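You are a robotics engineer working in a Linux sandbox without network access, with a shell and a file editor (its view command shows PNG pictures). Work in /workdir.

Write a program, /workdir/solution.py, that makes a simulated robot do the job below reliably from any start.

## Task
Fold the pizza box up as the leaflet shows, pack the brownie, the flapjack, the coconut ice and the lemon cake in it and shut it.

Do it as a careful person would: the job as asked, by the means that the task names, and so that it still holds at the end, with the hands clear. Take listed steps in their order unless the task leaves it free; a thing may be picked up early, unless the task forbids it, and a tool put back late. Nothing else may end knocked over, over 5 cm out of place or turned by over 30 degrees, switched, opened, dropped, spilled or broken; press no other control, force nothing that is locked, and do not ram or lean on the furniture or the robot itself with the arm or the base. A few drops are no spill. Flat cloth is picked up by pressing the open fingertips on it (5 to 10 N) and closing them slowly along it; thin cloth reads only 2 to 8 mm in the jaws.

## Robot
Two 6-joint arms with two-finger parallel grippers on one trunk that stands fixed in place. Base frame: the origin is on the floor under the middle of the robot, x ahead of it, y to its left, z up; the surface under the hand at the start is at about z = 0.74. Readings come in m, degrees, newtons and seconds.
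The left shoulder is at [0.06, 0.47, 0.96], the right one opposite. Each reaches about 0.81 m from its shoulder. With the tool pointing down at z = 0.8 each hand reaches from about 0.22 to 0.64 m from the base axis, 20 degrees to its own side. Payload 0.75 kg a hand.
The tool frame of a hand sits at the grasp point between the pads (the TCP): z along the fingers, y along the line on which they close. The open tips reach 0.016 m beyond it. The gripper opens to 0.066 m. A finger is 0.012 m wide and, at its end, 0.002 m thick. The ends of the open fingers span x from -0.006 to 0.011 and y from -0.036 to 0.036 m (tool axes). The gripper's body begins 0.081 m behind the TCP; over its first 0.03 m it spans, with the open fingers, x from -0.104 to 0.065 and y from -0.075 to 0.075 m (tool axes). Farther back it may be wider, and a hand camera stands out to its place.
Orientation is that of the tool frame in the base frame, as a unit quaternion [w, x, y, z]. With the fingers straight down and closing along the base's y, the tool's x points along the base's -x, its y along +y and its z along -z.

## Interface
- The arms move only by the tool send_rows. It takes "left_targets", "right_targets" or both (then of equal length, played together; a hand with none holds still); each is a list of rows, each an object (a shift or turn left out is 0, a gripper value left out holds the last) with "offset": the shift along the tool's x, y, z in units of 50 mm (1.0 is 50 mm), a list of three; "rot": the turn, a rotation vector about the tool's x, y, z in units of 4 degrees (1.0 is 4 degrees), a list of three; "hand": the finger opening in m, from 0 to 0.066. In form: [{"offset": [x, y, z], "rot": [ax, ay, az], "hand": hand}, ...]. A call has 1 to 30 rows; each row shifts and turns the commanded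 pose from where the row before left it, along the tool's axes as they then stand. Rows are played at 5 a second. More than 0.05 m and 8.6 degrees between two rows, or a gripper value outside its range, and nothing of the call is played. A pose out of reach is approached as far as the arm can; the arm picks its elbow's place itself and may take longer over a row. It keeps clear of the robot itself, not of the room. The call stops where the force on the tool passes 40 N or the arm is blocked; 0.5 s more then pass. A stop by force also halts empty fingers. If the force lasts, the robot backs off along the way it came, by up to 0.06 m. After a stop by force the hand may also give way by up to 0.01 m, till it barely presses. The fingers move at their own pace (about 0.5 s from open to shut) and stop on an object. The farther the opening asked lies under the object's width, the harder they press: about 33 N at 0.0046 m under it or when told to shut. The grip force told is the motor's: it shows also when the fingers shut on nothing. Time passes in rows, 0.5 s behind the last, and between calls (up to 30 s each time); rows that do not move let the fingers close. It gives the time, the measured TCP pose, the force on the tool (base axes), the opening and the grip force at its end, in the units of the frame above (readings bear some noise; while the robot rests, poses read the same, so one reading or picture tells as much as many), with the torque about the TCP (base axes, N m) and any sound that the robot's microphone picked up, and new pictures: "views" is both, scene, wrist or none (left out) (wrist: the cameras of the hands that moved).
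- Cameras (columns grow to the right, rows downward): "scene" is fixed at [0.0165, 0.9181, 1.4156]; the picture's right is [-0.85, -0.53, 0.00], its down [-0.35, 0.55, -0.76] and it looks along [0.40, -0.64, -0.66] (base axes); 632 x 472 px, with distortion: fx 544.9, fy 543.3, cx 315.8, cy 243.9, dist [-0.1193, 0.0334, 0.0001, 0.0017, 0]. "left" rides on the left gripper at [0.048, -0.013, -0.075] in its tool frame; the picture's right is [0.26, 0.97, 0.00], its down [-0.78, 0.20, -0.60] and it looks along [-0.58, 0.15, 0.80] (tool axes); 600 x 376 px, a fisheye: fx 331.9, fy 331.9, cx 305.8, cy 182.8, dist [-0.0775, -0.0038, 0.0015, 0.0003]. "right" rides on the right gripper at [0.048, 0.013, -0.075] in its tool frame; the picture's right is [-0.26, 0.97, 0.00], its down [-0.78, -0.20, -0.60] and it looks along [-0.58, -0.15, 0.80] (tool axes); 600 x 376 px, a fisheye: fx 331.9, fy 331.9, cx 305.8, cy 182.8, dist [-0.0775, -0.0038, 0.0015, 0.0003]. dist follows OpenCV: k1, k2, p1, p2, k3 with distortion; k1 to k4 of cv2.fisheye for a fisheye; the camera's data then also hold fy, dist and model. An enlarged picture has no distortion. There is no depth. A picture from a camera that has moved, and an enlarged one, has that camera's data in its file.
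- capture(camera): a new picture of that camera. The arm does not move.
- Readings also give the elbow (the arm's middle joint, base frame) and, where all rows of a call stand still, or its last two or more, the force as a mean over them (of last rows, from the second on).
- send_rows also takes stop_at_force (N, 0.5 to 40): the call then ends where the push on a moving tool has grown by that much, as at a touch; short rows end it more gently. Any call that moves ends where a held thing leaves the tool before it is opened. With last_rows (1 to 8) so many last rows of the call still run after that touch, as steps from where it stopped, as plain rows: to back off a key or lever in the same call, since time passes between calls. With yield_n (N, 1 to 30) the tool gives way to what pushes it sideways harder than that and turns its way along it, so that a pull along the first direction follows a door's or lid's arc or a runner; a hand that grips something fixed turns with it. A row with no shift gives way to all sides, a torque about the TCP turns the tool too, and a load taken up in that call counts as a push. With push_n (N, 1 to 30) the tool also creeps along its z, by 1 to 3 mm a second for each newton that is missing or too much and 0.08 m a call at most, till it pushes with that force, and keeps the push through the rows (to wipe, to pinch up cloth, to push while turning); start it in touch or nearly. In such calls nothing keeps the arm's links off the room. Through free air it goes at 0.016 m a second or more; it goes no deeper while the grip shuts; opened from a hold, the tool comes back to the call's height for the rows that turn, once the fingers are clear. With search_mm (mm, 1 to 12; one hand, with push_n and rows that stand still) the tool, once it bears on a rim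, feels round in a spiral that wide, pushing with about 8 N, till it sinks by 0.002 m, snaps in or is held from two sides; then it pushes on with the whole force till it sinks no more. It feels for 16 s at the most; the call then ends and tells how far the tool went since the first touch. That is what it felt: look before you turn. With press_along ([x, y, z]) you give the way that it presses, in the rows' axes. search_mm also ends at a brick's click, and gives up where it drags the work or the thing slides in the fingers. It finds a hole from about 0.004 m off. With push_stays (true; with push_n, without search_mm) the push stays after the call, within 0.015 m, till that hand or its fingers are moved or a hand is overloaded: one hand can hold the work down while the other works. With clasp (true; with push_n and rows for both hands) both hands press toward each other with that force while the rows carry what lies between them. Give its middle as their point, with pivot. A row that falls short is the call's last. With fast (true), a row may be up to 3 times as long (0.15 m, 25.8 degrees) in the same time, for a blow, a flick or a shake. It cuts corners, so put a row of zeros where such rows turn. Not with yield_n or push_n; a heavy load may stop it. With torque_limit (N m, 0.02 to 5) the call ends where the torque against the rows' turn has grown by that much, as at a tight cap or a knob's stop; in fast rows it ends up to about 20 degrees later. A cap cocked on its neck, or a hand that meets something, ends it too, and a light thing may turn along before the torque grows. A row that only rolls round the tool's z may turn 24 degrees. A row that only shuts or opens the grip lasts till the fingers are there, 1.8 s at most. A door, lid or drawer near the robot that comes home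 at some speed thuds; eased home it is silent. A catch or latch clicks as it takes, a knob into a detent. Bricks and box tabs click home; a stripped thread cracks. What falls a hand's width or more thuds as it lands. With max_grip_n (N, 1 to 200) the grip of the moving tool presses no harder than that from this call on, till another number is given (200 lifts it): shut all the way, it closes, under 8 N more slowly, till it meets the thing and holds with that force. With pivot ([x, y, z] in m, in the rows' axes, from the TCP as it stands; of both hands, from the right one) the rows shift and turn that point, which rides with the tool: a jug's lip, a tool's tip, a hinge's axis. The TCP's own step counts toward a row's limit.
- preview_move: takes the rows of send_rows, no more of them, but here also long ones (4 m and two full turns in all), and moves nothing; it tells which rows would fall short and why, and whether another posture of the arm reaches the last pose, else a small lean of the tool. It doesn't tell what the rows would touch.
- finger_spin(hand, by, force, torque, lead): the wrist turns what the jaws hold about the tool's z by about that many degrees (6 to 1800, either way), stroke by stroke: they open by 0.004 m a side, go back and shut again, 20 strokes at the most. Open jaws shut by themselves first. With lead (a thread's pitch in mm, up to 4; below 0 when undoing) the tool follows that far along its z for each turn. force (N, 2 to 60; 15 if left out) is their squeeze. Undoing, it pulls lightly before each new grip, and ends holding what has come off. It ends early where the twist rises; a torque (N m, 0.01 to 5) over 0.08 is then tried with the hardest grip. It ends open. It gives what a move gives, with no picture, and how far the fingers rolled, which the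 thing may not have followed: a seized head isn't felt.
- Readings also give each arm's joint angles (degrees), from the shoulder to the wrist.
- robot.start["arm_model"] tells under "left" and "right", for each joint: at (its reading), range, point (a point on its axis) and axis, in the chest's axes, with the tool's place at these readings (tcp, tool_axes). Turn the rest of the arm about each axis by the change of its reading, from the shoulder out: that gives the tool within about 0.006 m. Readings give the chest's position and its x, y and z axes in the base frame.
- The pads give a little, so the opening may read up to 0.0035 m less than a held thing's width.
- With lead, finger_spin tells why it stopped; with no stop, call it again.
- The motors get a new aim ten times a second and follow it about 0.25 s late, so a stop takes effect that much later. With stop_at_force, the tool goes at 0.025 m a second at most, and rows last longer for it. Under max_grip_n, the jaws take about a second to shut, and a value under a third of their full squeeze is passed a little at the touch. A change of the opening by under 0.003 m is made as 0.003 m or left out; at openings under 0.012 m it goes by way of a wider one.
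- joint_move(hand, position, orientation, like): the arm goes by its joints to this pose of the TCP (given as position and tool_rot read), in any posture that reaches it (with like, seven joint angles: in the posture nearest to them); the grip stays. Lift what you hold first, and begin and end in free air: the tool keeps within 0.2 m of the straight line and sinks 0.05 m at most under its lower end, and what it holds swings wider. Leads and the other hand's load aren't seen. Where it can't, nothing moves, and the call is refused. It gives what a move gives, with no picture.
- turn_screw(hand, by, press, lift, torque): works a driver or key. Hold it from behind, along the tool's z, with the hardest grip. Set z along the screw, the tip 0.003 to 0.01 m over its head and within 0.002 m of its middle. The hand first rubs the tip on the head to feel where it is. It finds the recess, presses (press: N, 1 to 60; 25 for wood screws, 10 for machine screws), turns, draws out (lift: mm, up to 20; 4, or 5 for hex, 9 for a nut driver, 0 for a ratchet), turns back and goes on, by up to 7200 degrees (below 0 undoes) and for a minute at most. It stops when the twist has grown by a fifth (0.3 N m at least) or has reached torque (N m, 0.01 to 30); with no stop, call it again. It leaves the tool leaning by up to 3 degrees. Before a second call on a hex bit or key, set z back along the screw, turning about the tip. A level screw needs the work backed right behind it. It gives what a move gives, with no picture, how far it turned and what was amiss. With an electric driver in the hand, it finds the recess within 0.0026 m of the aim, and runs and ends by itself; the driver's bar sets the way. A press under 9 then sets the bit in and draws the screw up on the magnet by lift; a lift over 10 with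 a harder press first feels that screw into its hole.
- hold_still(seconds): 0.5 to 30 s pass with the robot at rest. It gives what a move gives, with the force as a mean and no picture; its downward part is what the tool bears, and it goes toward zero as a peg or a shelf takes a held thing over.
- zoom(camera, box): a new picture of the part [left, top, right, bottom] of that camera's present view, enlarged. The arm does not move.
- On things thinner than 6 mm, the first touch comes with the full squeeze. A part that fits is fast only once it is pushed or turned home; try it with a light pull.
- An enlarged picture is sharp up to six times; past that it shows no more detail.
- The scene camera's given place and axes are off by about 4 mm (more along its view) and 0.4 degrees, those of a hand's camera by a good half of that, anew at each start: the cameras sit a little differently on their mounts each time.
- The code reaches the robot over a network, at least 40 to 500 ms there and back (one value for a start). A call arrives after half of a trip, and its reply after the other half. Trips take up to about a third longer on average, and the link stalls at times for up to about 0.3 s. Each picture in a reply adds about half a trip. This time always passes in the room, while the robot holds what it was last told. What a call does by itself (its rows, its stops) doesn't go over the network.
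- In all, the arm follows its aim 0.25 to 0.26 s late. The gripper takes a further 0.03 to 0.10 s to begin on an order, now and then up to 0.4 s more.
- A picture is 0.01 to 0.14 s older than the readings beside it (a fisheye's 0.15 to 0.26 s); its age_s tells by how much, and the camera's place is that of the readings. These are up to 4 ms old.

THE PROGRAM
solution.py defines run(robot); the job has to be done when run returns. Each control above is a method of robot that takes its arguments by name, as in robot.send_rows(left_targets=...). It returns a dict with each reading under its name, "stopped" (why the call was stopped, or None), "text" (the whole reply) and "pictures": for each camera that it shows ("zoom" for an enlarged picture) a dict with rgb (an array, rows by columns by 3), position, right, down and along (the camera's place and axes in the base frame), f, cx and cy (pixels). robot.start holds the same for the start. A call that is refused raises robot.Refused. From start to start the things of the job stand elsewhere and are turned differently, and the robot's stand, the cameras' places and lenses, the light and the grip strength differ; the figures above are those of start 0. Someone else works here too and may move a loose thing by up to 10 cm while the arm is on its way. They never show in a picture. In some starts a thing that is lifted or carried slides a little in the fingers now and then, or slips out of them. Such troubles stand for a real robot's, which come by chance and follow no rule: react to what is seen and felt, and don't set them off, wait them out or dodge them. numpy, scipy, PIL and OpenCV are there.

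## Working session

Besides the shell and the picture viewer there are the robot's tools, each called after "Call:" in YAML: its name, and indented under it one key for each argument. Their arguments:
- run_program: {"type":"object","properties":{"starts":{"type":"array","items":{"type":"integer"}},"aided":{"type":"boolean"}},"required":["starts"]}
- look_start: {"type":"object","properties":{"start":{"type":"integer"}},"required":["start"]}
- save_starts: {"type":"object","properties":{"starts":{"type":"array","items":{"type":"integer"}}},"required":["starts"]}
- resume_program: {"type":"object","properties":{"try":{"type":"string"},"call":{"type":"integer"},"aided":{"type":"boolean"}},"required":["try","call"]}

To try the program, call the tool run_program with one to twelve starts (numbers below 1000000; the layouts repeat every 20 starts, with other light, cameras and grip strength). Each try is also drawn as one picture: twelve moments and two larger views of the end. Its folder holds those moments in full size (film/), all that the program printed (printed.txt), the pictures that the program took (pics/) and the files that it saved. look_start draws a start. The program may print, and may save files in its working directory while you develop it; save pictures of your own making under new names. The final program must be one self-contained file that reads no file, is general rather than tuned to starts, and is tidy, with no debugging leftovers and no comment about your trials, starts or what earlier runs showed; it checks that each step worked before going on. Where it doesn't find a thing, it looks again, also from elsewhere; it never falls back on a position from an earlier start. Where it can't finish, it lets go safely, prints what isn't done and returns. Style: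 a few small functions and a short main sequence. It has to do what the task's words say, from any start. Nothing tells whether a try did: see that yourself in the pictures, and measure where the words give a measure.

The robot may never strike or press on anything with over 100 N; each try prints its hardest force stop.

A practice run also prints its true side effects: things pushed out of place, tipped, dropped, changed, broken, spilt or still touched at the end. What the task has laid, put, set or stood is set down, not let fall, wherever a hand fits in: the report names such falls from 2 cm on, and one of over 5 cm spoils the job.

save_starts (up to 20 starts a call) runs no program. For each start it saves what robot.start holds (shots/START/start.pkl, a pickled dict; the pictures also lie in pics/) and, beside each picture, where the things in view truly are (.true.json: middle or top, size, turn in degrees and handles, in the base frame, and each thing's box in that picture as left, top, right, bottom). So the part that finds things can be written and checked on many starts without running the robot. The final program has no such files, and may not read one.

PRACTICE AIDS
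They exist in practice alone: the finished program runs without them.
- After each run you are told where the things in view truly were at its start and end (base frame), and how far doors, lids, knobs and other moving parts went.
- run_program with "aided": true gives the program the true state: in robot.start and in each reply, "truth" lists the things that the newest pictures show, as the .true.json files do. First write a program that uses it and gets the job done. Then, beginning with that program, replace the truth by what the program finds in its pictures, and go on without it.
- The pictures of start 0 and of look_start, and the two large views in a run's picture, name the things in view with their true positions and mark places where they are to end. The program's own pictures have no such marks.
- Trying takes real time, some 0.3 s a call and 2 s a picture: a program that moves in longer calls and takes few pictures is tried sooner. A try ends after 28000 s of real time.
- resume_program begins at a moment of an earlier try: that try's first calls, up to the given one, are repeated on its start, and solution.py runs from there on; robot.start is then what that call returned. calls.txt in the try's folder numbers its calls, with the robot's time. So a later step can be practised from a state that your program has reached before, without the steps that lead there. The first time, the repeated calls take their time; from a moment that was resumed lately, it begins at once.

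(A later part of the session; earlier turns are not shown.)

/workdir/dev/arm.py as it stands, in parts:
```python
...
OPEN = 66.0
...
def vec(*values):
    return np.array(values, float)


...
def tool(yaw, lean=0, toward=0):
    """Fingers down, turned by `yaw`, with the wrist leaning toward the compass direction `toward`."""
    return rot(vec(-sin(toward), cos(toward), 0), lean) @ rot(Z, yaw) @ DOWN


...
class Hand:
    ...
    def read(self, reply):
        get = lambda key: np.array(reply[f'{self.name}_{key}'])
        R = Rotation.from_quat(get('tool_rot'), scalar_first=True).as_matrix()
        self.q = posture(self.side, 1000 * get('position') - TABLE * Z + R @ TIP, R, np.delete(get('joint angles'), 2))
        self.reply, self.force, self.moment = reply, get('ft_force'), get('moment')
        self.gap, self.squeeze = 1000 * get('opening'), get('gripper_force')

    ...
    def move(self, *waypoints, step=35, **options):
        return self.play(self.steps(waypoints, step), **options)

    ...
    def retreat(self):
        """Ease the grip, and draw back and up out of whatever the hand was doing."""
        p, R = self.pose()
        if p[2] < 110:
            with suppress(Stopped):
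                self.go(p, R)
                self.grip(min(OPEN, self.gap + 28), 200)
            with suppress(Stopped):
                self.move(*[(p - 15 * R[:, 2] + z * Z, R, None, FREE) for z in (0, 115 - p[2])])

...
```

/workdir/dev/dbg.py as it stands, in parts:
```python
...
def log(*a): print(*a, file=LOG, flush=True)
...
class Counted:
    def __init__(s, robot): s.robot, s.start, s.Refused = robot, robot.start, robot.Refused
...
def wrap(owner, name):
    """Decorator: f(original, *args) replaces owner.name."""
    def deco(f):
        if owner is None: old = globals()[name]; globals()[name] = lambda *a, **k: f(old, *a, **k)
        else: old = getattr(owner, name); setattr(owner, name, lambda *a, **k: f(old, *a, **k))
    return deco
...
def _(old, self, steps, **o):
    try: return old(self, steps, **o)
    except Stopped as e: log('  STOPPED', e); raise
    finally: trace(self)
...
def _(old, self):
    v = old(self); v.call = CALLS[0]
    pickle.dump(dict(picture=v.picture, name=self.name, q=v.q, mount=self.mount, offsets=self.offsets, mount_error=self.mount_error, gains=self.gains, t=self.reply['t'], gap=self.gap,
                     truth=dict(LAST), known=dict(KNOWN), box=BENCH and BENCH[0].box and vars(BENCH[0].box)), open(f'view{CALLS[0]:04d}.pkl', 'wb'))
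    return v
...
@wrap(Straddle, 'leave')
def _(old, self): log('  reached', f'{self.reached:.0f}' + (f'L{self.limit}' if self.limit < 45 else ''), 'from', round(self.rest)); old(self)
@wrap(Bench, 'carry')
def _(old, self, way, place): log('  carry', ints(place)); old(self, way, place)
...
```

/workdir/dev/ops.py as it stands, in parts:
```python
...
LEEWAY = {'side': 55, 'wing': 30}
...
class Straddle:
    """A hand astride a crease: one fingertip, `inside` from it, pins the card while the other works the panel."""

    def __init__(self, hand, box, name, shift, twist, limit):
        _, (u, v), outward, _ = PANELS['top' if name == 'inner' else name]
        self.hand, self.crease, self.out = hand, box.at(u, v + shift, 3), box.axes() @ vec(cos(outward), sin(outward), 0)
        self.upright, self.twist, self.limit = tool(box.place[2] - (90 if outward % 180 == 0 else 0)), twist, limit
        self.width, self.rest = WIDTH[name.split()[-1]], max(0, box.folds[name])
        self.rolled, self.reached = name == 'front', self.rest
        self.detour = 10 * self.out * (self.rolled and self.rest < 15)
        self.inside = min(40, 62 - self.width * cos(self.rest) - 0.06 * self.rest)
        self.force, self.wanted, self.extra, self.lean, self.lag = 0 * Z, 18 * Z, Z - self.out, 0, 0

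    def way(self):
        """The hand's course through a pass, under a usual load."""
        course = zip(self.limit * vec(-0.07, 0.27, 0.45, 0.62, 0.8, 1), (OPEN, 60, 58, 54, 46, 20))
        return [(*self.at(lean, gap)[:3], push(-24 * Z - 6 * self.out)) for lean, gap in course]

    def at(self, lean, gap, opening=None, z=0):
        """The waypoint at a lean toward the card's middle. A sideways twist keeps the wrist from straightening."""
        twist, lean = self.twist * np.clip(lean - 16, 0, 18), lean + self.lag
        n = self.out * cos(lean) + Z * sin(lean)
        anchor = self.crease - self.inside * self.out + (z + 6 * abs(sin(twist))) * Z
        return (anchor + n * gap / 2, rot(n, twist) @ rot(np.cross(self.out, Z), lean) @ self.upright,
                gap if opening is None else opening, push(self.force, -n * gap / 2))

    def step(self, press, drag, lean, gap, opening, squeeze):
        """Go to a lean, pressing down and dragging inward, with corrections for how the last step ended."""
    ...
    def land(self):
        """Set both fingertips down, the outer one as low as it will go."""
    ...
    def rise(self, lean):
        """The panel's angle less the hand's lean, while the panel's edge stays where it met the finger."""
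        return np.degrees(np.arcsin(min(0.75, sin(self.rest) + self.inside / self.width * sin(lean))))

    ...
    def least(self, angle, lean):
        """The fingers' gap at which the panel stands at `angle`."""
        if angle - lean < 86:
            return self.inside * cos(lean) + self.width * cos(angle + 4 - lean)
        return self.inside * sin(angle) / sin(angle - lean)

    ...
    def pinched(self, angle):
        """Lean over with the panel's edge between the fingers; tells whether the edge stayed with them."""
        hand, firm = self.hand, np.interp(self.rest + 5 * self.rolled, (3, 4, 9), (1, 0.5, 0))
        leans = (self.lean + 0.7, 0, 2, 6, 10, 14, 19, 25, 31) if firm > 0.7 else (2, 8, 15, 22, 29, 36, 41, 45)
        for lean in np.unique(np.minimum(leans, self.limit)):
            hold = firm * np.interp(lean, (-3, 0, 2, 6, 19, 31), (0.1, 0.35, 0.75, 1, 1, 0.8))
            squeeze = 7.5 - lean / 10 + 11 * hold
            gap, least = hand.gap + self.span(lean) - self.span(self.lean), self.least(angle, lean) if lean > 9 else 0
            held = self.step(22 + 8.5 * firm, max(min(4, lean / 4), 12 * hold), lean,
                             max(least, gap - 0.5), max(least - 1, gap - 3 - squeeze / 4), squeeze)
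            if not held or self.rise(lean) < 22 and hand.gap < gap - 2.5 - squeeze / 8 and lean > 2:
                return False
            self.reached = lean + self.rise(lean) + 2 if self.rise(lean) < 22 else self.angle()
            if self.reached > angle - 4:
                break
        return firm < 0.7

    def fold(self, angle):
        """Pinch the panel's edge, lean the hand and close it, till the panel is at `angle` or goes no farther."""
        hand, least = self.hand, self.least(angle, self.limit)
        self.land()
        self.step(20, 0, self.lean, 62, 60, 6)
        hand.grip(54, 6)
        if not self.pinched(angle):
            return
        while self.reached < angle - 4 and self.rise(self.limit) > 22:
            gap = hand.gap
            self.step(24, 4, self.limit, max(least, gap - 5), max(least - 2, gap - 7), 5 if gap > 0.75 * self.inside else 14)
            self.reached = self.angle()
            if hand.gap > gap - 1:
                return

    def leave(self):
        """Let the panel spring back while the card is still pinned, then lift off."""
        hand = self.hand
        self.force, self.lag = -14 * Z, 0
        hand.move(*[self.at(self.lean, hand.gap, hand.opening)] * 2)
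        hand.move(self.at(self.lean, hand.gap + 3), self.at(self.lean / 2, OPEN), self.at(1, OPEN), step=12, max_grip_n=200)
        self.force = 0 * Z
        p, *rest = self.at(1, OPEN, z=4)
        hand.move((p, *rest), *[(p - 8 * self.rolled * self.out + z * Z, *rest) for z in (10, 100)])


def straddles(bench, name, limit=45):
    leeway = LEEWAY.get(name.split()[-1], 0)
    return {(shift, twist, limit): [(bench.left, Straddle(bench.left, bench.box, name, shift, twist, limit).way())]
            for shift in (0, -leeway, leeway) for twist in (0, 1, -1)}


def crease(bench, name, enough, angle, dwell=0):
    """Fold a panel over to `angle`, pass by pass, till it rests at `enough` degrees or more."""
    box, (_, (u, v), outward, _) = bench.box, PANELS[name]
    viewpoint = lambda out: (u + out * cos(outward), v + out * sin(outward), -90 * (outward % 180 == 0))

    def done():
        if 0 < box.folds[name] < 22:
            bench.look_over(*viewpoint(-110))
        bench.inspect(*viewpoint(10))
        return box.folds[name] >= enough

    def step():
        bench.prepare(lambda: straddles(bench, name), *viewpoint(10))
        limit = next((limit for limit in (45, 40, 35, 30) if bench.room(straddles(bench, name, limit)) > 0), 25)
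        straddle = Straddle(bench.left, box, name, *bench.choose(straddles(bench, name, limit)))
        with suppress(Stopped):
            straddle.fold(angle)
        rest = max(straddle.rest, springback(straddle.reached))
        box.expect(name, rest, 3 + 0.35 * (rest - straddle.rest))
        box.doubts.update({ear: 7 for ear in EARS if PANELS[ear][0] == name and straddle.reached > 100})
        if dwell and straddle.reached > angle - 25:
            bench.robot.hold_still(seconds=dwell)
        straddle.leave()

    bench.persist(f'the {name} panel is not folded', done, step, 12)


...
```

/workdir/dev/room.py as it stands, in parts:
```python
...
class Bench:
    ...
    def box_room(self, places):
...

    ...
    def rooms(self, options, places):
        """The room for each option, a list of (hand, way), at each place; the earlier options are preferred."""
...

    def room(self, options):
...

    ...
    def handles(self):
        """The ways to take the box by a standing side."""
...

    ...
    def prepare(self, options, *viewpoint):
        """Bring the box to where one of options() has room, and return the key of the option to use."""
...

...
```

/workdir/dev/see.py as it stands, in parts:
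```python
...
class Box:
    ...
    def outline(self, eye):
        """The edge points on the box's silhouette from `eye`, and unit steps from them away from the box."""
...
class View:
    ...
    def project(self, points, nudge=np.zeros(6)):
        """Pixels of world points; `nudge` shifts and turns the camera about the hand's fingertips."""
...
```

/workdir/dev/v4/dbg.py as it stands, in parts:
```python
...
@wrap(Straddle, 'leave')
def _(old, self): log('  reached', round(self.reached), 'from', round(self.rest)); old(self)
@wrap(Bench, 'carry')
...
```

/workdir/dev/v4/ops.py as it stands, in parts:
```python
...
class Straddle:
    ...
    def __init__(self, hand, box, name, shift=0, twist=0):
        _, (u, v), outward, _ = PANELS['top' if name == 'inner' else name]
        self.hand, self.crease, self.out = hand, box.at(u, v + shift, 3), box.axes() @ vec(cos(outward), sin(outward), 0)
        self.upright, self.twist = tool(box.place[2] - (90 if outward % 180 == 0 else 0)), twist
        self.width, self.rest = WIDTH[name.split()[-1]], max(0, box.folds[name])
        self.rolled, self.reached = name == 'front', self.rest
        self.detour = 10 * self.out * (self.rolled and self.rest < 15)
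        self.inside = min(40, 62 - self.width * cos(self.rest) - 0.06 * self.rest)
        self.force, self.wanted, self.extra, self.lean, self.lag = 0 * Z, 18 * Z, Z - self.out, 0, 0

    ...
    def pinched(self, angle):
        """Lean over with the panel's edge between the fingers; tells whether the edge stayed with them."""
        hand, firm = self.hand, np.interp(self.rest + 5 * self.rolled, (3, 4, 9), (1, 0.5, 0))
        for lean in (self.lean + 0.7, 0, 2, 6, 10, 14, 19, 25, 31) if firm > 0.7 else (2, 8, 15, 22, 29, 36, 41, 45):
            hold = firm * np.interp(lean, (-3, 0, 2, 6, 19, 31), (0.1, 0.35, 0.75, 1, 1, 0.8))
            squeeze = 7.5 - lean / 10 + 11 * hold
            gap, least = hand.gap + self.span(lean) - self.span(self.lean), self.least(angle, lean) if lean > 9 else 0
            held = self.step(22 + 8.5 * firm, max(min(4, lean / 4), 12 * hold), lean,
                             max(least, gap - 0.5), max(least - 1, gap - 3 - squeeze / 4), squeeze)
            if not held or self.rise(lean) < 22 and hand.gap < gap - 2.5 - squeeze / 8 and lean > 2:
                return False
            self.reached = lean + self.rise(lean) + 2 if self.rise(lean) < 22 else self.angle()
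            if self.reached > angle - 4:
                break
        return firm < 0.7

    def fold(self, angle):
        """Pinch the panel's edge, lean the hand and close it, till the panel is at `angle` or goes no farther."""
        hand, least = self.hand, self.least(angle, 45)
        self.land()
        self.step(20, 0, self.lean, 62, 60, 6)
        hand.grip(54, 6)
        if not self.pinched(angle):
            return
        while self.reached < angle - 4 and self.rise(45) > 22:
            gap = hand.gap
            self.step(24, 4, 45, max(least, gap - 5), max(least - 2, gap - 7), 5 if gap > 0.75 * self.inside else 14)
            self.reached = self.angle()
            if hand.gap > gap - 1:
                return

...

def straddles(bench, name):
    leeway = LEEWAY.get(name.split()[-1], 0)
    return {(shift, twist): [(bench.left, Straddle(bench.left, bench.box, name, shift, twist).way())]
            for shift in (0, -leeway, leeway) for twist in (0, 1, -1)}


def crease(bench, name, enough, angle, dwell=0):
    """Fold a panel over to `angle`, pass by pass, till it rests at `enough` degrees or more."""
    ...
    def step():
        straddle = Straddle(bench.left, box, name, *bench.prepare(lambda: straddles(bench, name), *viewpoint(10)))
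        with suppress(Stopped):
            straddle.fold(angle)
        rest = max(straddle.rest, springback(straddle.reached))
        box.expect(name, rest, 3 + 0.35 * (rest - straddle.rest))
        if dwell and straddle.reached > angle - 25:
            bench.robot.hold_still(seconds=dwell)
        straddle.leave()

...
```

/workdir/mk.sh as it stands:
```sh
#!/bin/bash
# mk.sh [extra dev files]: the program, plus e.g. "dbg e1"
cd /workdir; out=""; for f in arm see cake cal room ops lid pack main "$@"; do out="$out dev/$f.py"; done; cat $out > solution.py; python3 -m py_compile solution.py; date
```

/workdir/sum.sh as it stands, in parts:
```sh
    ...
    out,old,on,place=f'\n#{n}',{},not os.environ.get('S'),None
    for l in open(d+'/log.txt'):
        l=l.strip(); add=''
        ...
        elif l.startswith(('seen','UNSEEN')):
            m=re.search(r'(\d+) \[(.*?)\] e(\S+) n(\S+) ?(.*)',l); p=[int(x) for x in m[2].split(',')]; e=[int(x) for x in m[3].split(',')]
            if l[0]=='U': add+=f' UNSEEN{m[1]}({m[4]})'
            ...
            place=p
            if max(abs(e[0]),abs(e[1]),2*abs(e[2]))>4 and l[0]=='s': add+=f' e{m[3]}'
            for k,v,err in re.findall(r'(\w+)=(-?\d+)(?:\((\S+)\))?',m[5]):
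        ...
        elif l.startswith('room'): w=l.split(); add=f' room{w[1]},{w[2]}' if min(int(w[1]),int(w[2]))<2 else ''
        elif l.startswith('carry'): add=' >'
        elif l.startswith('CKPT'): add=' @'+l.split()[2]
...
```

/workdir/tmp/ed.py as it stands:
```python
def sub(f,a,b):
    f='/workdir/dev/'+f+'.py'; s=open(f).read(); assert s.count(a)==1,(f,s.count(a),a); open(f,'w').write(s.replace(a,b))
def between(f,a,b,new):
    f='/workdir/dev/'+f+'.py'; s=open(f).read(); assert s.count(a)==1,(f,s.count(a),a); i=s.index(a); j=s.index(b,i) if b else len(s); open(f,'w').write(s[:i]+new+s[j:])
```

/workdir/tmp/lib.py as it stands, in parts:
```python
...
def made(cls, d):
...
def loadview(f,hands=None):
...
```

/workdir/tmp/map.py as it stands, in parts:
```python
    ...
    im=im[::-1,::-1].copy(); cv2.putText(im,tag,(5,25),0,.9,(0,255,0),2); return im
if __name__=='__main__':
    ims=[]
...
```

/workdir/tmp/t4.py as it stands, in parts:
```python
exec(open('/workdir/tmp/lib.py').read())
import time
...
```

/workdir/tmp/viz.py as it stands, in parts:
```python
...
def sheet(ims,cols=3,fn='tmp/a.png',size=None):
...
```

```bash
cd /workdir && python3 - <<'E'
exec(open('/workdir/tmp/ed.py').read())
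sub('ops',"def __init__(self, hand, box, name, shift, twist, limit):","def __init__(self, hand, box, name, shift, twist):")
sub('ops',"self.upright, self.twist, self.limit = tool(box.place[2] - (90 if outward % 180 == 0 else 0)), twist, limit","self.upright, self.twist = tool(box.place[2] - (90 if outward % 180 == 0 else 0)), twist")
sub('ops',"course = zip(self.limit * vec(-0.07, 0.27, 0.45, 0.62, 0.8, 1), (OPEN, 60, 58, 54, 46, 20))","course = ((-3, OPEN), (12, 60), (20, 58), (28, 54), (36, 46), (45, 20))")
sub('ops','''        leans = (self.lean + 0.7, 0, 2, 6, 10, 14, 19, 25, 31) if firm > 0.7 else (2, 8, 15, 22, 29, 36, 41, 45)
        for lean in np.unique(np.minimum(leans, self.limit)):''',"        for lean in (self.lean + 0.7, 0, 2, 6, 10, 14, 19, 25, 31) if firm > 0.7 else (2, 8, 15, 22, 29, 36, 41, 45):")
sub('ops',"self.least(angle, self.limit)","self.least(angle, 45)")
sub('ops',"self.rise(self.limit) > 22","self.rise(45) > 22")
sub('ops',"self.step(24, 4, self.limit, max","self.step(24, 4, 45, max")
between('ops',"def straddles(bench, name, limit=45):","def crease",'''def straddles(bench, name):
    leeway = LEEWAY.get(name.split()[-1], 0)
    return {(shift, twist): [(bench.left, Straddle(bench.left, bench.box, name, shift, twist).way())]
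            for shift in (0, -leeway, leeway) for twist in (0, 1, -1)}


''')
between('ops',"        bench.prepare(lambda: straddles(bench, name), *viewpoint(10))","        with suppress(Stopped):\n            straddle.fold",'''        straddle = Straddle(bench.left, box, name, *bench.prepare(lambda: straddles(bench, name), *viewpoint(10)))
        options, farther = straddles(bench, name), (box.place + 45 * straddle.out)[None]
        if (straddle.rest > 8 and not bench.handles() and bench.room(options) < 0
                and min(bench.rooms(options, farther).max(), bench.box_room(farther)[0]) > bench.room(options) + 5):
            straddle.pull(45)
            box.place = farther[0]
            return
''')
sub('ops','''    def leave(self):''','''    def pull(self, distance):
        """Draw the box outward with the pinning fingertip, which catches in the crease of the half-raised panel."""
        self.land()
        self.force = 4 * self.out - 10 * Z
        start = self.at(6, OPEN)
        self.crease = self.crease + (distance + self.inside) * self.out
        self.hand.move(start, self.at(6, OPEN), step=8)
        self.force = 0 * Z
        self.hand.move(self.at(6, OPEN, z=4), self.at(6, OPEN, z=100))

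    def leave(self):''')
sub('dbg',"f'{self.reached:.0f}' + (f'L{self.limit}' if self.limit < 45 else '')","round(self.reached)")
sub('dbg',"@wrap(Bench, 'carry')","@wrap(Straddle, 'pull')\ndef _(old, self, d): log('  carry pull'); old(self, d)\n@wrap(Bench, 'carry')")
sub('../sum',"xx","xx") if 0 else None
E
python3 - <<'E'
s=open('/workdir/sum.sh').read()
s=s.replace("e=[int(x) for x in m[3].split(',')]","e=[int(x)-round(g) for x,g in zip(m[3].split(','),gauge)]")
s=s.replace("add+=f' e{m[3]}'","add+=' e'+','.join(map(str,e))")
s=s.replace("    for l in open(d+'/log.txt'):","    gauge=(0,0,0)\n    for f in glob.glob(f'/workdir/runs/*_start{n}/log.txt'):\n        g=re.findall(r'cal place \\[(.*)\\]',open(f).read())\n        if g and f.split('/')[3][:3]<=run: gauge=[float(x) for x in g[0].split()]\n    for l in open(d+'/log.txt'):")
s=s.replace("for f in glob.glob(f'/workdir/runs/*_start{n}/log.txt'):","for f in sorted(glob.glob(f'/workdir/runs/*_start{n}/log.txt')):")
s=s.replace("add=' >'","add=' >pull' if 'pull' in l else ' >'")
open('/workdir/sum.sh','w').write(s)
E
./mk.sh dbg e1
```

```text
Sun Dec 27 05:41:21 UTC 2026
```

Call:
run_program:
  starts: [16,12,3,7,15,4]
  aided: true

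```text
start 16: the program ran to its end; ended at 329 s after 217 calls; force stops 0; side effects: none; picture: runs/060_start16/film.png
truly, at the start (base frame, m): pizza box middle [0.255, 0.065, 0.741], turned -6.0 degrees; brownie middle [0.355, -0.319, 0.759], turned -131.0 degrees; pizza box inside top [0.255, 0.067, 0.743], turned -6.0 degrees; flapjack middle [0.411, -0.254, 0.759], turned -130.0 degrees; coconut ice middle [0.279, -0.254, 0.759], turned -127.0 degrees; lemon cake middle [0.336, -0.188, 0.759], turned -131.0 degrees; pizza box right side middle [0.366, 0.053, 0.741], turned to 0.0 degrees (shut 90.0, open 0.0); pizza box right front ear middle [0.354, -0.063, 0.741], turned to -0.0 degrees (shut 90.0, open 0.0); pizza box front wall middle [0.242, -0.051, 0.741], turned to -0.0 degrees (shut 90.0, open 0.0); pizza box right back ear middle [0.379, 0.169, 0.741], turned to 0.0 degrees (shut 90.0, open 0.0); pizza box wall top middle [0.239, -0.08, 0.741], turned to -0.0 degrees (shut 90.0, open 0.0); pizza box inner wall middle [0.236, -0.108, 0.741], turned to 0.0 degrees (shut 90.0, open 0.0); pizza box back wall middle [0.267, 0.182, 0.741], turned to -0.0 degrees (shut 90.0, open 0.0); pizza box left side middle [0.143, 0.078, 0.741], turned to -0.0 degrees (shut 90.0, open 0.0); square cake slab middle [0.345, -0.254, 0.744], turned -131.0 degrees; pizza box left back ear middle [0.156, 0.194, 0.741], turned to 0.0 degrees (shut 90.0, open 0.0)
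truly, at the end (base frame, m): pizza box middle [0.27, 0.074, 0.741], turned -12.0 degrees; brownie middle [0.356, -0.321, 0.759], turned -132.0 degrees; pizza box inside top [0.27, 0.075, 0.743], turned -12.0 degrees; flapjack middle [0.413, -0.257, 0.759], turned -130.0 degrees; coconut ice middle [0.282, -0.255, 0.759], turned -128.0 degrees; lemon cake middle [0.338, -0.191, 0.759], turned -131.0 degrees; square cake slab middle [0.347, -0.256, 0.744], turned -132.0 degrees; pizza box lid flap middle [0.342, 0.402, 0.742], turned to 0.0 degrees (shut 90.0, open 0.0); pizza box left lid wing middle [0.22, 0.323, 0.742], turned to -0.0 degrees (shut 90.0, open 0.0); pizza box lid middle [0.319, 0.298, 0.742], turned to -0.2 degrees (shut 90.0, open 0.0); pizza box right lid wing middle [0.42, 0.279, 0.742], turned to 0.0 degrees (shut 90.0, open 0.0); pizza box left back ear middle [0.186, 0.212, 0.742], turned to 1.0 degrees (shut 90.0, open 0.0); pizza box back wall middle [0.295, 0.188, 0.742], turned to 0.1 degrees (shut 90.0, open 0.0); pizza box right back ear middle [0.387, 0.166, 0.767], turned to -15.2 degrees (shut 90.0, open 0.0); pizza box inner wall middle [0.232, -0.097, 0.743], turned to 0.7 degrees (shut 90.0, open 0.0); leaflet middle [0.597, 0.265, 0.873], turned -83.0 degrees
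truly, parts that move: pizza box right side turns from 90 (shut) to 0 (open) degrees: 0 at the start, 0 to 148.1 on the way, 88 at the end; pizza box right front ear turns from 90 (shut) to 0 (open) degrees: -0 at the start, -33.5 to -0 on the way, -15.1 at the end; pizza box front wall turns from 90 (shut) to 0 (open) degrees: -0 at the start, -0 to 1.2 on the way, 0.8 at the end; pizza box right back ear turns from 90 (shut) to 0 (open) degrees: 0 at the start, -33.4 to 0.2 on the way, -15.2 at the end; pizza box wall top turns from 90 (shut) to 0 (open) degrees: -0 at the start, -0 to 1.3 on the way, 0.6 at the end; pizza box inner wall turns from 90 (shut) to 0 (open) degrees: 0 at the start, 0 to 1.1 on the way, 0.7 at the end; pizza box back wall turns from 90 (shut) to 0 (open) degrees: -0 at the start, -0 to 0.8 on the way, 0.1 at the end; pizza box left side turns from 90 (shut) to 0 (open) degrees: -0 at the start, -0 to 0.2 on the way, 0.2 at the end

start 12: the program ran to its end; ended at 426 s after 261 calls; force stops 2, the hardest at 40 N; side effects: pz box is still touched; pz box left dust is still touched; picture: runs/060_start12/film.png
truly, at the start (base frame, m): pizza box middle [0.294, 0.282, 0.741], turned 30.0 degrees; brownie middle [0.269, -0.095, 0.759], turned 129.0 degrees; pizza box inside top [0.293, 0.284, 0.743], turned 30.0 degrees; flapjack middle [0.324, -0.161, 0.759], turned 131.0 degrees; coconut ice middle [0.346, -0.031, 0.759], turned 133.0 degrees; lemon cake middle [0.401, -0.097, 0.759], turned 130.0 degrees; square cake slab middle [0.335, -0.096, 0.744], turned 130.0 degrees; pizza box right front ear middle [0.45, 0.237, 0.741], turned to -0.0 degrees (shut 90.0, open 0.0); pizza box front wall middle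 [0.353, 0.181, 0.741], turned to -0.0 degrees (shut 90.0, open 0.0); pizza box right side middle [0.391, 0.338, 0.741], turned to -0.0 degrees (shut 90.0, open 0.0); pizza box wall top middle [0.367, 0.156, 0.741], turned to -0.0 degrees (shut 90.0, open 0.0); pizza box inner wall middle [0.382, 0.131, 0.741], turned to -0.0 degrees (shut 90.0, open 0.0); pizza box left front ear middle [0.256, 0.124, 0.741], turned to -0.0 degrees (shut 90.0, open 0.0); pizza box left side middle [0.197, 0.226, 0.741], turned to 0.0 degrees (shut 90.0, open 0.0); pizza box right back ear middle [0.332, 0.439, 0.741], turned to 0.0 degrees (shut 90.0, open 0.0); pizza box back wall middle [0.235, 0.383, 0.741], turned to -0.0 degrees (shut 90.0, open 0.0)
truly, at the end (base frame, m): pizza box middle [0.274, 0.49, 1.083], turned 95.0 degrees; brownie middle [0.269, -0.095, 0.759], turned 129.0 degrees; pizza box inside top [0.272, 0.489, 1.084], turned 95.0 degrees; flapjack middle [0.324, -0.161, 0.759], turned 131.0 degrees; coconut ice middle [0.346, -0.031, 0.759], turned 133.0 degrees; lemon cake middle [0.401, -0.097, 0.759], turned 130.0 degrees; pizza box left side middle [0.279, 0.423, 0.998], turned to 33.4 degrees (shut 90.0, open 0.0); pizza box left front ear middle [0.396, 0.424, 1.004], turned to 0.2 degrees (shut 90.0, open 0.0); pizza box left back ear middle [0.162, 0.421, 0.993], turned to 0.1 degrees (shut 90.0, open 0.0); pizza box front wall middle [0.391, 0.492, 1.089], turned to 0.3 degrees (shut 90.0, open 0.0); pizza box back wall middle [0.172, 0.509, 1.066], turned to -65.7 degrees (shut 90.0, open 0.0); pizza box wall top middle [0.42, 0.492, 1.09], turned to -0.1 degrees (shut 90.0, open 0.0); pizza box right side middle [0.269, 0.515, 1.174], turned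 to 80.9 degrees (shut 90.0, open 0.0); pizza box inner wall middle [0.448, 0.492, 1.091], turned to -0.1 degrees (shut 90.0, open 0.0); pizza box right front ear middle [0.386, 0.517, 1.179], turned to -0.6 degrees (shut 90.0, open 0.0); pizza box right back ear middle [0.152, 0.514, 1.168], turned to -0.7 degrees (shut 90.0, open 0.0)
truly, parts that move: pizza box right front ear turns from 90 (shut) to 0 (open) degrees: -0 at the start, -4.8 to 0.2 on the way, -0.6 at the end; pizza box front wall turns from 90 (shut) to 0 (open) degrees: -0 at the start, -0 to 0.5 on the way, 0.3 at the end; pizza box right side turns from 90 (shut) to 0 (open) degrees: -0 at the start, -0 to 136.9 on the way, 80.9 at the end; pizza box wall top turns from 90 (shut) to 0 (open) degrees: -0 at the start, -0.1 to -0 on the way, -0.1 at the end; pizza box inner wall turns from 90 (shut) to 0 (open) degrees: -0 at the start, -0.1 to -0 on the way, -0.1 at the end; pizza box left front ear turns from 90 (shut) to 0 (open) degrees: -0 at the start, -0 to 0.2 on the way, 0.2 at the end; pizza box left side turns from 90 (shut) to 0 (open) degrees: 0 at the start, 0 to 64.4 on the way, 33.4 at the end; pizza box right back ear turns from 90 (shut) to 0 (open) degrees: 0 at the start, -4.8 to 0.1 on the way, -0.7 at the end

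start 3: the program ran to its end; ended at 931 s after 530 calls; force stops 1, the hardest at 40 N; side effects: none; picture: runs/060_start3/film.png
truly, at the start (base frame, m): pizza box middle [0.483, 0.297, 0.741], turned 21.0 degrees; brownie middle [0.426, -0.058, 0.759], turned 72.0 degrees; pizza box inside top [0.482, 0.298, 0.743], turned 21.0 degrees; flapjack middle [0.399, -0.14, 0.759], turned 73.0 degrees; coconut ice middle [0.521, -0.089, 0.759], turned 76.0 degrees; lemon cake middle [0.495, -0.171, 0.759], turned 72.0 degrees; square cake slab middle [0.46, -0.115, 0.744], turned 72.0 degrees; pizza box left front ear middle [0.419, 0.148, 0.741], turned to -0.0 degrees (shut 90.0, open 0.0); pizza box left side middle [0.378, 0.258, 0.741], turned to 0.0 degrees (shut 90.0, open 0.0); pizza box front wall middle [0.524, 0.187, 0.741], turned to -0.0 degrees (shut 90.0, open 0.0); pizza box wall top middle [0.534, 0.16, 0.741], turned to -0.0 degrees (shut 90.0, open 0.0); pizza box inner wall middle [0.544, 0.133, 0.741], turned to 0.0 degrees (shut 90.0, open 0.0); pizza box left back ear middle [0.337, 0.367, 0.741], turned to 0.0 degrees (shut 90.0, open 0.0); pizza box back wall middle [0.442, 0.407, 0.741], turned to -0.0 degrees (shut 90.0, open 0.0); pizza box right front ear middle [0.629, 0.226, 0.741], turned to -0.0 degrees (shut 90.0, open 0.0)
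truly, at the end (base frame, m): pizza box middle [0.361, 0.192, 0.741], turned -4.0 degrees; brownie middle [0.426, -0.058, 0.759], turned 72.0 degrees; pizza box inside top [0.361, 0.194, 0.743], turned -4.0 degrees; flapjack middle [0.399, -0.14, 0.759], turned 73.0 degrees; coconut ice middle [0.521, -0.089, 0.759], turned 76.0 degrees; lemon cake middle [0.495, -0.171, 0.759], turned 72.0 degrees; pizza box inner wall middle [0.353, 0.059, 0.792], turned to 82.0 degrees (shut 90.0, open 0.0); pizza box wall top middle [0.352, 0.052, 0.767], turned to 3.0 degrees (shut 90.0, open 0.0); pizza box front wall middle [0.354, 0.078, 0.753], turned to 27.1 degrees (shut 90.0, open 0.0); pizza box left front ear middle [0.293, 0.104, 0.771], turned to 81.2 degrees (shut 90.0, open 0.0); pizza box right front ear middle [0.424, 0.087, 0.774], turned to 64.1 degrees (shut 90.0, open 0.0); square cake slab middle [0.46, -0.115, 0.744], turned 72.0 degrees; pizza box left side middle [0.271, 0.198, 0.767], turned to 80.4 degrees (shut 90.0, open 0.0); pizza box left lid wing middle [0.275, 0.431, 0.742], turned to 0.1 degrees (shut 90.0, open 0.0); pizza box left back ear middle [0.304, 0.28, 0.771], turned to 97.4 degrees (shut 90.0, open 0.0); pizza box right side middle [0.455, 0.186, 0.766], turned to 73.0 degrees (shut 90.0, open 0.0)
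truly, parts that move: pizza box left front ear turns from 90 (shut) to 0 (open) degrees: -0 at the start, -1.3 to 142.8 on the way, 81.2 at the end; pizza box left side turns from 90 (shut) to 0 (open) degrees: 0 at the start, 0 to 134.9 on the way, 80.4 at the end; pizza box front wall turns from 90 (shut) to 0 (open) degrees: -0 at the start, -1.6 to 93.6 on the way, 27.1 at the end; pizza box wall top turns from 90 (shut) to 0 (open) degrees: -0 at the start, -0.2 to 16.3 on the way, 3 at the end; pizza box inner wall turns from 90 (shut) to 0 (open) degrees: 0 at the start, -0.1 to 154.5 on the way, 82 at the end; pizza box left back ear turns from 90 (shut) to 0 (open) degrees: 0 at the start, -2.7 to 163.7 on the way, 97.4 at the end; pizza box back wall turns from 90 (shut) to 0 (open) degrees: -0 at the start, -0.7 to 0.5 on the way, 0 at the end; pizza box right front ear turns from 90 (shut) to 0 (open) degrees: -0 at the start, -8.8 to 140.5 on the way, 64.1 at the end

start 7: the program ran to its end; ended at 498 s after 332 calls; force stops 4, the hardest at 40 N; side effects: none; picture: runs/060_start7/film.png
truly, at the start (base frame, m): pizza box middle [0.322, 0.216, 0.741], turned 16.0 degrees; brownie middle [0.452, -0.176, 0.759], turned 170.0 degrees; pizza box inside top [0.321, 0.218, 0.743], turned 16.0 degrees; flapjack middle [0.537, -0.19, 0.759], turned 172.0 degrees; coconut ice middle [0.468, -0.078, 0.759], turned 174.0 degrees; lemon cake middle [0.553, -0.092, 0.759], turned 171.0 degrees; pizza box front wall middle [0.354, 0.104, 0.741], turned to -0.0 degrees (shut 90.0, open 0.0); pizza box left side middle [0.214, 0.185, 0.741], turned to 0.0 degrees (shut 90.0, open 0.0); pizza box wall top middle [0.362, 0.076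, 0.741], turned to -0.0 degrees (shut 90.0, open 0.0); pizza box left front ear middle [0.247, 0.072, 0.741], turned to -0.0 degrees (shut 90.0, open 0.0); pizza box inner wall middle [0.37, 0.049, 0.741], turned to 0.0 degrees (shut 90.0, open 0.0); pizza box right side middle [0.429, 0.248, 0.741], turned to 0.0 degrees (shut 90.0, open 0.0); pizza box right front ear middle [0.462, 0.135, 0.741], turned to -0.0 degrees (shut 90.0, open 0.0); pizza box back wall middle [0.289, 0.329, 0.741], turned to -0.0 degrees (shut 90.0, open 0.0); pizza box left back ear middle [0.181, 0.297, 0.741], turned to 0.0 degrees (shut 90.0, open 0.0); pizza box right back ear middle [0.397, 0.36, 0.741], turned to 0.0 degrees (shut 90.0, open 0.0)
truly, at the end (base frame, m): pizza box middle [0.431, 0.174, 0.741], turned 5.0 degrees; brownie middle [0.452, -0.177, 0.759], turned 170.0 degrees; flapjack middle [0.537, -0.191, 0.759], turned 172.0 degrees; coconut ice middle [0.469, -0.078, 0.759], turned 174.0 degrees; lemon cake middle [0.553, -0.092, 0.759], turned 171.0 degrees; pizza box left lid wing middle [0.309, 0.396, 0.742], turned to 0.4 degrees (shut 90.0, open 0.0); pizza box left back ear middle [0.327, 0.281, 0.767], turned to -12.7 degrees (shut 90.0, open 0.0); pizza box lid middle [0.411, 0.402, 0.742], turned to -0.2 degrees (shut 90.0, open 0.0); pizza box lid flap middle [0.402, 0.509, 0.742], turned to 0.0 degrees (shut 90.0, open 0.0); pizza box back wall middle [0.421, 0.29, 0.742], turned to 0.2 degrees (shut 90.0, open 0.0); pizza box left side middle [0.344, 0.166, 0.767], turned to 87.1 degrees (shut 90.0, open 0.0); feeding bottle middle [0.44, -0.68, 0.793], turned -90.0 degrees; pizza box right back ear middle [0.511, 0.298, 0.767], turned to -1.0 degrees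 (shut 90.0, open 0.0); pizza box right lid wing middle [0.512, 0.414, 0.742], turned to 0.2 degrees (shut 90.0, open 0.0); leaflet middle [0.63, 0.315, 0.873], turned -92.0 degrees; square cake slab middle [0.503, -0.135, 0.744], turned 171.0 degrees
truly, parts that move: pizza box front wall turns from 90 (shut) to 0 (open) degrees: -0 at the start, -0 to 1 on the way, 0.1 at the end; pizza box left side turns from 90 (shut) to 0 (open) degrees: 0 at the start, 0 to 146.6 on the way, 87.1 at the end; pizza box wall top turns from 90 (shut) to 0 (open) degrees: -0 at the start, -0.1 to 0.7 on the way, 0.4 at the end; pizza box left front ear turns from 90 (shut) to 0 (open) degrees: -0 at the start, -27.9 to 0.5 on the way, -12.7 at the end; pizza box inner wall turns from 90 (shut) to 0 (open) degrees: 0 at the start, 0 to 0.6 on the way, 0.4 at the end; pizza box right side turns from 90 (shut) to 0 (open) degrees: 0 at the start, 0 to 139.1 on the way, 82 at the end; pizza box right front ear turns from 90 (shut) to 0 (open) degrees: -0 at the start, -9.4 to -0 on the way, -1 at the end; pizza box back wall turns from 90 (shut) to 0 (open) degrees: -0 at the start, -0.4 to 0.4 on the way, 0.2 at the end

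start 15: the program ran to its end; ended at 21 s after 14 calls; force stops 0; side effects: none; picture: runs/060_start15/film.png
truly, at the start (base frame, m): pizza box middle [0.295, 0.323, 0.741], turned -2.0 degrees; brownie middle [0.407, -0.15, 0.759], turned -137.0 degrees; pizza box inside top [0.295, 0.325, 0.743], turned -2.0 degrees; flapjack middle [0.469, -0.091, 0.759], turned -136.0 degrees; coconut ice middle [0.338, -0.077, 0.759], turned -133.0 degrees; lemon cake middle [0.401, -0.018, 0.759], turned -136.0 degrees; leaflet middle [0.628, 0.344, 0.873], turned -98.0 degrees; pizza box right side middle [0.407, 0.32, 0.741], turned to 0.0 degrees (shut 90.0, open 0.0); square cake slab middle [0.404, -0.084, 0.744], turned -137.0 degrees; pizza box right back ear middle [0.41, 0.437, 0.741], turned to 0.0 degrees (shut 90.0, open 0.0); pizza box right front ear middle [0.404, 0.203, 0.741], turned to -0.0 degrees (shut 90.0, open 0.0); pizza box back wall middle [0.298, 0.44, 0.741], turned to -0.0 degrees (shut 90.0, open 0.0); pizza box front wall middle [0.292, 0.206, 0.741], turned to -0.0 degrees (shut 90.0, open 0.0); pizza box right lid wing middle [0.403, 0.553, 0.741], turned to 0.0 degrees (shut 90.0, open 0.0); pizza box inner wall middle [0.29, 0.149, 0.741], turned to 0.0 degrees (shut 90.0, open 0.0); pizza box wall top middle [0.291, 0.177, 0.741], turned to -0.0 degrees (shut 90.0, open 0.0)
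truly, at the end (base frame, m): pizza box middle [0.295, 0.323, 0.741], turned -2.0 degrees; brownie middle [0.407, -0.15, 0.759], turned -137.0 degrees; pizza box inside top [0.295, 0.325, 0.743], turned -2.0 degrees; flapjack middle [0.469, -0.091, 0.759], turned -136.0 degrees; coconut ice middle [0.338, -0.077, 0.759], turned -133.0 degrees; lemon cake middle [0.401, -0.018, 0.759], turned -136.0 degrees; pizza box back wall middle [0.298, 0.44, 0.741], turned to -0.0 degrees (shut 90.0, open 0.0); feeding bottle middle [0.44, -0.58, 0.793], turned -90.0 degrees; pizza box left back ear middle [0.186, 0.443, 0.741], turned to 0.0 degrees (shut 90.0, open 0.0); pizza box left side middle [0.183, 0.326, 0.741], turned to 0.0 degrees (shut 90.0, open 0.0); pizza box right back ear middle [0.41, 0.437, 0.741], turned to 0.0 degrees (shut 90.0, open 0.0); pizza box lid middle [0.301, 0.552, 0.741], turned to 0.0 degrees (shut 90.0, open 0.0); pizza box right side middle [0.407, 0.32, 0.741], turned to 0.0 degrees (shut 90.0, open 0.0); pizza box left lid wing middle [0.199, 0.558, 0.741], turned to 0.0 degrees (shut 90.0, open 0.0); pizza box right lid wing middle [0.403, 0.553, 0.741], turned to 0.0 degrees (shut 90.0, open 0.0); pizza box front wall middle [0.292, 0.206, 0.741], turned to -0.0 degrees (shut 90.0, open 0.0)
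truly, parts that move: pizza box right side turns from 90 (shut) to 0 (open) degrees: 0 at the start, 0 to 0 on the way, 0 at the end; pizza box right back ear turns from 90 (shut) to 0 (open) degrees: 0 at the start, 0 to 0 on the way, 0 at the end; pizza box right front ear turns from 90 (shut) to 0 (open) degrees: -0 at the start, -0 to -0 on the way, -0 at the end; pizza box back wall turns from 90 (shut) to 0 (open) degrees: -0 at the start, -0 to -0 on the way, -0 at the end; pizza box front wall turns from 90 (shut) to 0 (open) degrees: -0 at the start, -0 to -0 on the way, -0 at the end; pizza box right lid wing turns from 90 (shut) to 0 (open) degrees: 0 at the start, 0 to 0 on the way, 0 at the end; pizza box inner wall turns from 90 (shut) to 0 (open) degrees: 0 at the start, 0 to 0 on the way, 0 at the end; pizza box wall top turns from 90 (shut) to 0 (open) degrees: -0 at the start, -0 to -0 on the way, -0 at the end

start 4: the program ran to its end; ended at 512 s after 299 calls; force stops 0; side effects: none; picture: runs/060_start4/film.png
truly, at the start (base frame, m): pizza box middle [0.412, 0.158, 0.741], turned -8.0 degrees; brownie middle [0.534, -0.253, 0.759], turned -173.0 degrees; pizza box inside top [0.412, 0.159, 0.743], turned -8.0 degrees; flapjack middle [0.619, -0.243, 0.759], turned -172.0 degrees; coconut ice middle [0.522, -0.154, 0.759], turned -170.0 degrees; lemon cake middle [0.607, -0.143, 0.759], turned -173.0 degrees; pizza box left front ear middle [0.284, 0.057, 0.741], turned to -0.0 degrees (shut 90.0, open 0.0); pizza box front wall middle [0.395, 0.041, 0.741], turned to -0.0 degrees (shut 90.0, open 0.0); pizza box wall top middle [0.391, 0.013, 0.741], turned to -0.0 degrees (shut 90.0, open 0.0); pizza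 box inner wall middle [0.387, -0.015, 0.741], turned to 0.0 degrees (shut 90.0, open 0.0); pizza box left side middle [0.301, 0.174, 0.741], turned to 0.0 degrees (shut 90.0, open 0.0); square cake slab middle [0.57, -0.198, 0.744], turned -173.0 degrees; pizza box right front ear middle [0.506, 0.025, 0.741], turned to -0.0 degrees (shut 90.0, open 0.0); pizza box right side middle [0.523, 0.141, 0.741], turned to 0.0 degrees (shut 90.0, open 0.0); pizza box left back ear middle [0.318, 0.289, 0.741], turned to 0.0 degrees (shut 90.0, open 0.0); pizza box back wall middle [0.429, 0.274, 0.741], turned to -0.0 degrees (shut 90.0, open 0.0)
truly, at the end (base frame, m): pizza box middle [0.428, 0.142, 0.741], turned -13.0 degrees; brownie middle [0.534, -0.253, 0.759], turned -173.0 degrees; pizza box inside top [0.429, 0.144, 0.743], turned -13.0 degrees; flapjack middle [0.619, -0.243, 0.759], turned -172.0 degrees; coconut ice middle [0.522, -0.154, 0.759], turned -170.0 degrees; lemon cake middle [0.607, -0.143, 0.759], turned -173.0 degrees; pizza box left lid wing middle [0.383, 0.392, 0.742], turned to 0.0 degrees (shut 90.0, open 0.0); pizza box left back ear middle [0.367, 0.277, 0.767], turned to -0.7 degrees (shut 90.0, open 0.0); pizza box lid middle [0.481, 0.366, 0.742], turned to -0.0 degrees (shut 90.0, open 0.0); pizza box left side middle [0.341, 0.163, 0.767], turned to 81.5 degrees (shut 90.0, open 0.0); pizza box back wall middle [0.455, 0.257, 0.742], turned to 0.0 degrees (shut 90.0, open 0.0); pizza box lid flap middle [0.506, 0.47, 0.741], turned to 0.0 degrees (shut 90.0, open 0.0); pizza box right back ear middle [0.544, 0.235, 0.767], turned to -0.7 degrees (shut 90.0, open 0.0); square cake slab middle [0.57, -0.198, 0.744], turned -173.0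 degrees; pizza box right lid wing middle [0.581, 0.345, 0.742], turned to 0.2 degrees (shut 90.0, open 0.0); pizza box left front ear middle [0.313, 0.049, 0.767], turned to -0.6 degrees (shut 90.0, open 0.0)
truly, parts that move: pizza box left front ear turns from 90 (shut) to 0 (open) degrees: -0 at the start, -5 to 0.4 on the way, -0.6 at the end; pizza box front wall turns from 90 (shut) to 0 (open) degrees: -0 at the start, -0 to 1.1 on the way, 0.7 at the end; pizza box wall top turns from 90 (shut) to 0 (open) degrees: -0 at the start, -0.2 to -0 on the way, -0.2 at the end; pizza box inner wall turns from 90 (shut) to 0 (open) degrees: 0 at the start, -0.2 to 0 on the way, -0.2 at the end; pizza box left side turns from 90 (shut) to 0 (open) degrees: 0 at the start, 0 to 137 on the way, 81.5 at the end; pizza box right front ear turns from 90 (shut) to 0 (open) degrees: -0 at the start, -5.3 to -0 on the way, -0.7 at the end; pizza box right side turns from 90 (shut) to 0 (open) degrees: 0 at the start, 0 to 137.2 on the way, 80.6 at the end; pizza box left back ear turns from 90 (shut) to 0 (open) degrees: 0 at the start, -4.9 to 0.2 on the way, -0.7 at the end
```

```bash
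cd /workdir; ./sum.sh; tail -5 runs/060_start15/log.txt | cut -c1-200; grep -h -A12 "TROUBLE.*Traceback" runs/060_start*/log.txt | head -30
```

```text
#3
 survey: [1.7 2.3 0. ] cakes 0.65 4,2 7,2 5,3 7,3 @64
 sides: | [483,297,21] r25 FS=5 r60 STOPslip FS=24 r136 STOPslip FS=83 | r19 [476,275,23] NS=4 r42 NS=16 r77 NS=37 r147 STOP40 NS=80 @230
 ears: | > [362,214,-9] nb=98(-7) | fb=99(-7) | nf=82 | ff=80 @333
 front: | r37 [387,224,-17] I=6 r58 I=28 r131 I=81 r167 T=5(-5) I=92(+6) | r49 F=15(-12) r68 F=35 STOPslip r83 F=54 I=75(+26) @483
 lock_front: > [350,141,-1] UNSEEN509(74,40) [359,193,-2] F=19(+71) T=12(+67) I=85(+15) NS=80(+9) nf=81(+9) FS=73(+16) ff=51(+39) GUARD515 GUARD520 REFUSED joint_move it found no way there; nothing moved GUARD522 REFUSED joint_move it found no way there; nothing moved GUARD524 REFUSED joint_move it found no way there; nothing moved GUARD526 REFUSED joint_move it found no way there; nothing moved TROUBLE Trouble('the inner wall is not locked') GUARD528 REFUSED joint_move it found no way there; nothing moved
#4
 survey: [ 6.4 -7.5 -1.7] cakes 0.45 -2,-9 1,-11 0,-8 3,-11 @64
 sides: | [412,158,-8] r19 FS=3 r42 FS=16 r85 FS=32 r142 STOPslip STOPslip FS=82 | r19 NS=4 r42 NS=18 r79 NS=36(-4) r145 NS=69(-4) r140 NS=82(-4) @272
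 ears: | UNSEEN275(16,1) UNSEEN281(0,20) NS=82(-11) UNSEEN287(0,17) UNSEEN295(0,8) NS=82(-18) TROUBLE Trouble('the box is not to be seen clearly')
#7
 survey: [ 6.9 -2.2  0.1] cakes 0.6 8,-4 7,-4 8,-2 9,-4 @64
 sides: | [322,216,16] r19 FS=3 STOP40 r7 [305,187,27] r59 [298,174,33] FS=27 r139 STOPslip FS=83 | > [376,162,16] STOP40 r2 STOP40 r2 r19 [406,169,11] room20,0 STOP40 r2 room20,-7 r39 [430,171,6] NS=9 room20,-22 r62 NS=30 room20,-25 STOPslip r149 UNSEEN310(41,38) NS=87(-8) nf=-13(+13) nb=-13(+13) NS=87(-15) nf=-13(+26) nb=-13(+25) UNSEEN316(36,56) UNSEEN319(76,60) UNSEEN322(35,56) UNSEEN328(44,53) TROUBLE Trouble('the box is not to be seen clearly')
#12
 survey: [ 3.1 -1.3  0.6] cakes 0.62 5,-1 6,-3 4,-1 5,-1 @64
 sides: | [294,282,30] r25 FS=5 r33 r47 FS=24 r90 STOP40 FS=38 r135 FS=81 | > [391,242,0] r39 NS=16 r84 STOP40 UNSEEN239(0,149) [377,241,2] B=-3 NS=33(+8) UNSEEN242(0,252) [285,381,96] B=-71(+71) lid=-11(+11) UNSEEN245(0,150) [378,241,1] B=-40(+40) lid=-2 UNSEEN248(12,238) [362,410,5] UNSEEN251(0,147) [378,241,2] UNSEEN254(0,210) [234,306,135] B=-116(+116) lid=-8(+8) UNSEEN257(0,152) [380,241,1] B=-58(+58) UNSEEN260(0,273) [324,539,64] B=-61(+61) TROUBLE Trouble('the box is not to be seen clearly')
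#15
 survey: TROUBLE Stopped('the left arm cannot reach far enough')
#16
 survey: [-4.1 -1.6 -0.1] cakes 0.47 -1,-1 -3,0 -1,0 -4,-2 @64
 sides: | [255,65,-6] room-4,14 r14 room-9,10 r20 room-15,6 r42 FS=17 room-26,-1 >pull [283,69,-11] e-3,-5,0 r55 FS=34(-5) STOPslip STOPslip GUARD186 r125 UNSEEN195(15,65) FS=88(-22) ff=-15(+15) fb=-15(+15) ff=-15(+39) UNSEEN201(38,15) ff=-15(+66) UNSEEN207(38,21) UNSEEN213(43,12) TROUBLE Trouble('the box is not to be seen clearly')
l#11 @252,539,130 e-1,-1,0 F1,0,1 M-5,2 a2,0 g66.1/0
l#12 @252,539,130 e-2,0,-1 F0,-1,1 M-2,1 a1,1 g66.1/0
  cal 164,187 0,0 [-0.  -0.3  0.4 -0.  -2.4  2.3] [0. 0. 0. 0. 0. 0.]
TROUBLE Stopped('the left arm cannot reach far enough') 
l#14 @280,410,270 e0,-2,1 F0,0,-2 M-1,-1 a-2,-1 g66.1/0
```

```bash
cd /workdir && cat > tmp/ov.py <<'E'
exec(open('/workdir/tmp/lib.py').read())
def overlay(v,t,est=None):
    im=np.clip(v.rgb,0,255)[...,::-1].astype('u1').copy()
    for b,c in ((t,(0,255,0)),(est,(0,0,255))):
        if b is None: continue
        for x,y in v.project(b.outline(v.eye)[1]): cv2.circle(im,(int(round(x)),int(round(y))),1,c,-1)
    return im
if __name__=='__main__':
    ims=[]
    for a in sys.argv[2:]:
        n,c=a.split(':'); v,t,d=loadview(f'/workdir/runs/{sys.argv[1]}_start{n}/view{int(c):04d}.pkl')
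        im=overlay(v,None,made(Box,d['box'])); cv2.putText(im,a,(5,370),0,.7,(0,255,0),2); ims.append(im)
    sheet(ims,3)
E
python3 tmp/ov.py 060 4:275 4:281 7:310 16:195 12:239 12:242 3:483 3:509 3:333; grep -n "NS=16" runs/060_start12/log.txt | head -2;  grep -B14 -A8 "STOP 23" runs/060_start12/log.txt | cut -c1-130
```

```text
207:l#208 @294,240,17 e5,6,0 F3,0,12 M4,-23 a9,-18 g50.8/0 NS=16 [401,238,-4]
212:  seen 213 [401,237,-4] e2,-2,0 n125,0 NS=16 FS=81 fb=-1
l#219 @295,243,2 e-1,2,0 F-1,4,25 M17,-86 a1,1 g65.8/0
l#220 @297,243,2 e0,1,1 F0,2,23 M8,-78 a-4,4 g60.5/1 [400,237,-4]
l#221 @297,243,2 e0,1,1 F1,1,21 M11,-79 a-6,7 g57.7/4
l#222 @300,243,4 e-2,1,1 F-4,1,24 M12,-74 a0,4 g57.4/9 NS=21
l#223 @300,243,7 e-2,2,1 F-5,0,23 M3,-69 a2,0 g56.7/6 NS=28
l#224 @302,243,10 e-2,2,1 F-8,-1,23 M15,-57 a6,-2 g55.6/7 NS=36
l#225 @303,243,13 e-2,2,1 F-7,-1,25 M11,-59 a9,-8 g54.6/3 NS=44
l#226 @305,243,16 e-3,2,1 F-7,0,25 M6,-41 a8,-2 g51.4/9 NS=53
l#227 @308,243,18 e-6,2,2 F-8,2,24 M-9,-29 a11,2 g47.9/8 NS=59
l#228 @311,242,18 e-10,3,2 F-10,2,28 M4,-24 a16,10 g45.1/12 NS=61
l#229 @313,242,18 e-11,3,3 F-11,1,29 M-7,-12 a16,8 g45.8/5 NS=64
l#230 @314,242,17 e-11,3,4 F-14,0,33 M-28,-2 a16,11 g45.8/5 [401,236,-5]
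  reached 84 from 15
l#231 @312,242,19 e-9,3,2 F-11,2,26 M43,-3 a15,6 g45.8/5
  STOP 232 stopped in row 1 (left hand): the force on the tool passed its limit at 40 N (the readings
  STOPPED the left arm was held up
l#233 @303,245,23 e0,0,0 F2,0,1 M-2,2 a0,0 g50.0/0 NS=33 [403,236,-4 tilt1]
l#234 @303,245,23 e0,0,0 F1,-1,1 M-5,8 a0,0 g50.0/0
l#235 @303,245,23 e-3,0,5 F-4,0,8 M2,9 a0,11 g64.8/0 [405,235,-5]
l#236 @314,243,125 e-1,0,-1 F0,-1,-2 M-9,-3 a1,5 g66.1/0 B=-4 [418,234,-5 tilt7]
l#237 @307,243,125 e0,0,0 F1,-1,-1 M-8,6 a0,5 g66.1/0 [385,240,1 tilt58]
l#238 @307,243,125 e0,0,-1 F2,-2,-1 M-2,8 a1,5 g66.1/0 [379,241,2 tilt63]
  UNSEEN 239 [377,241,2] e26,-5,-6 n0,149 B=-3 NS=33(+8) FS=81 fb=-1
```

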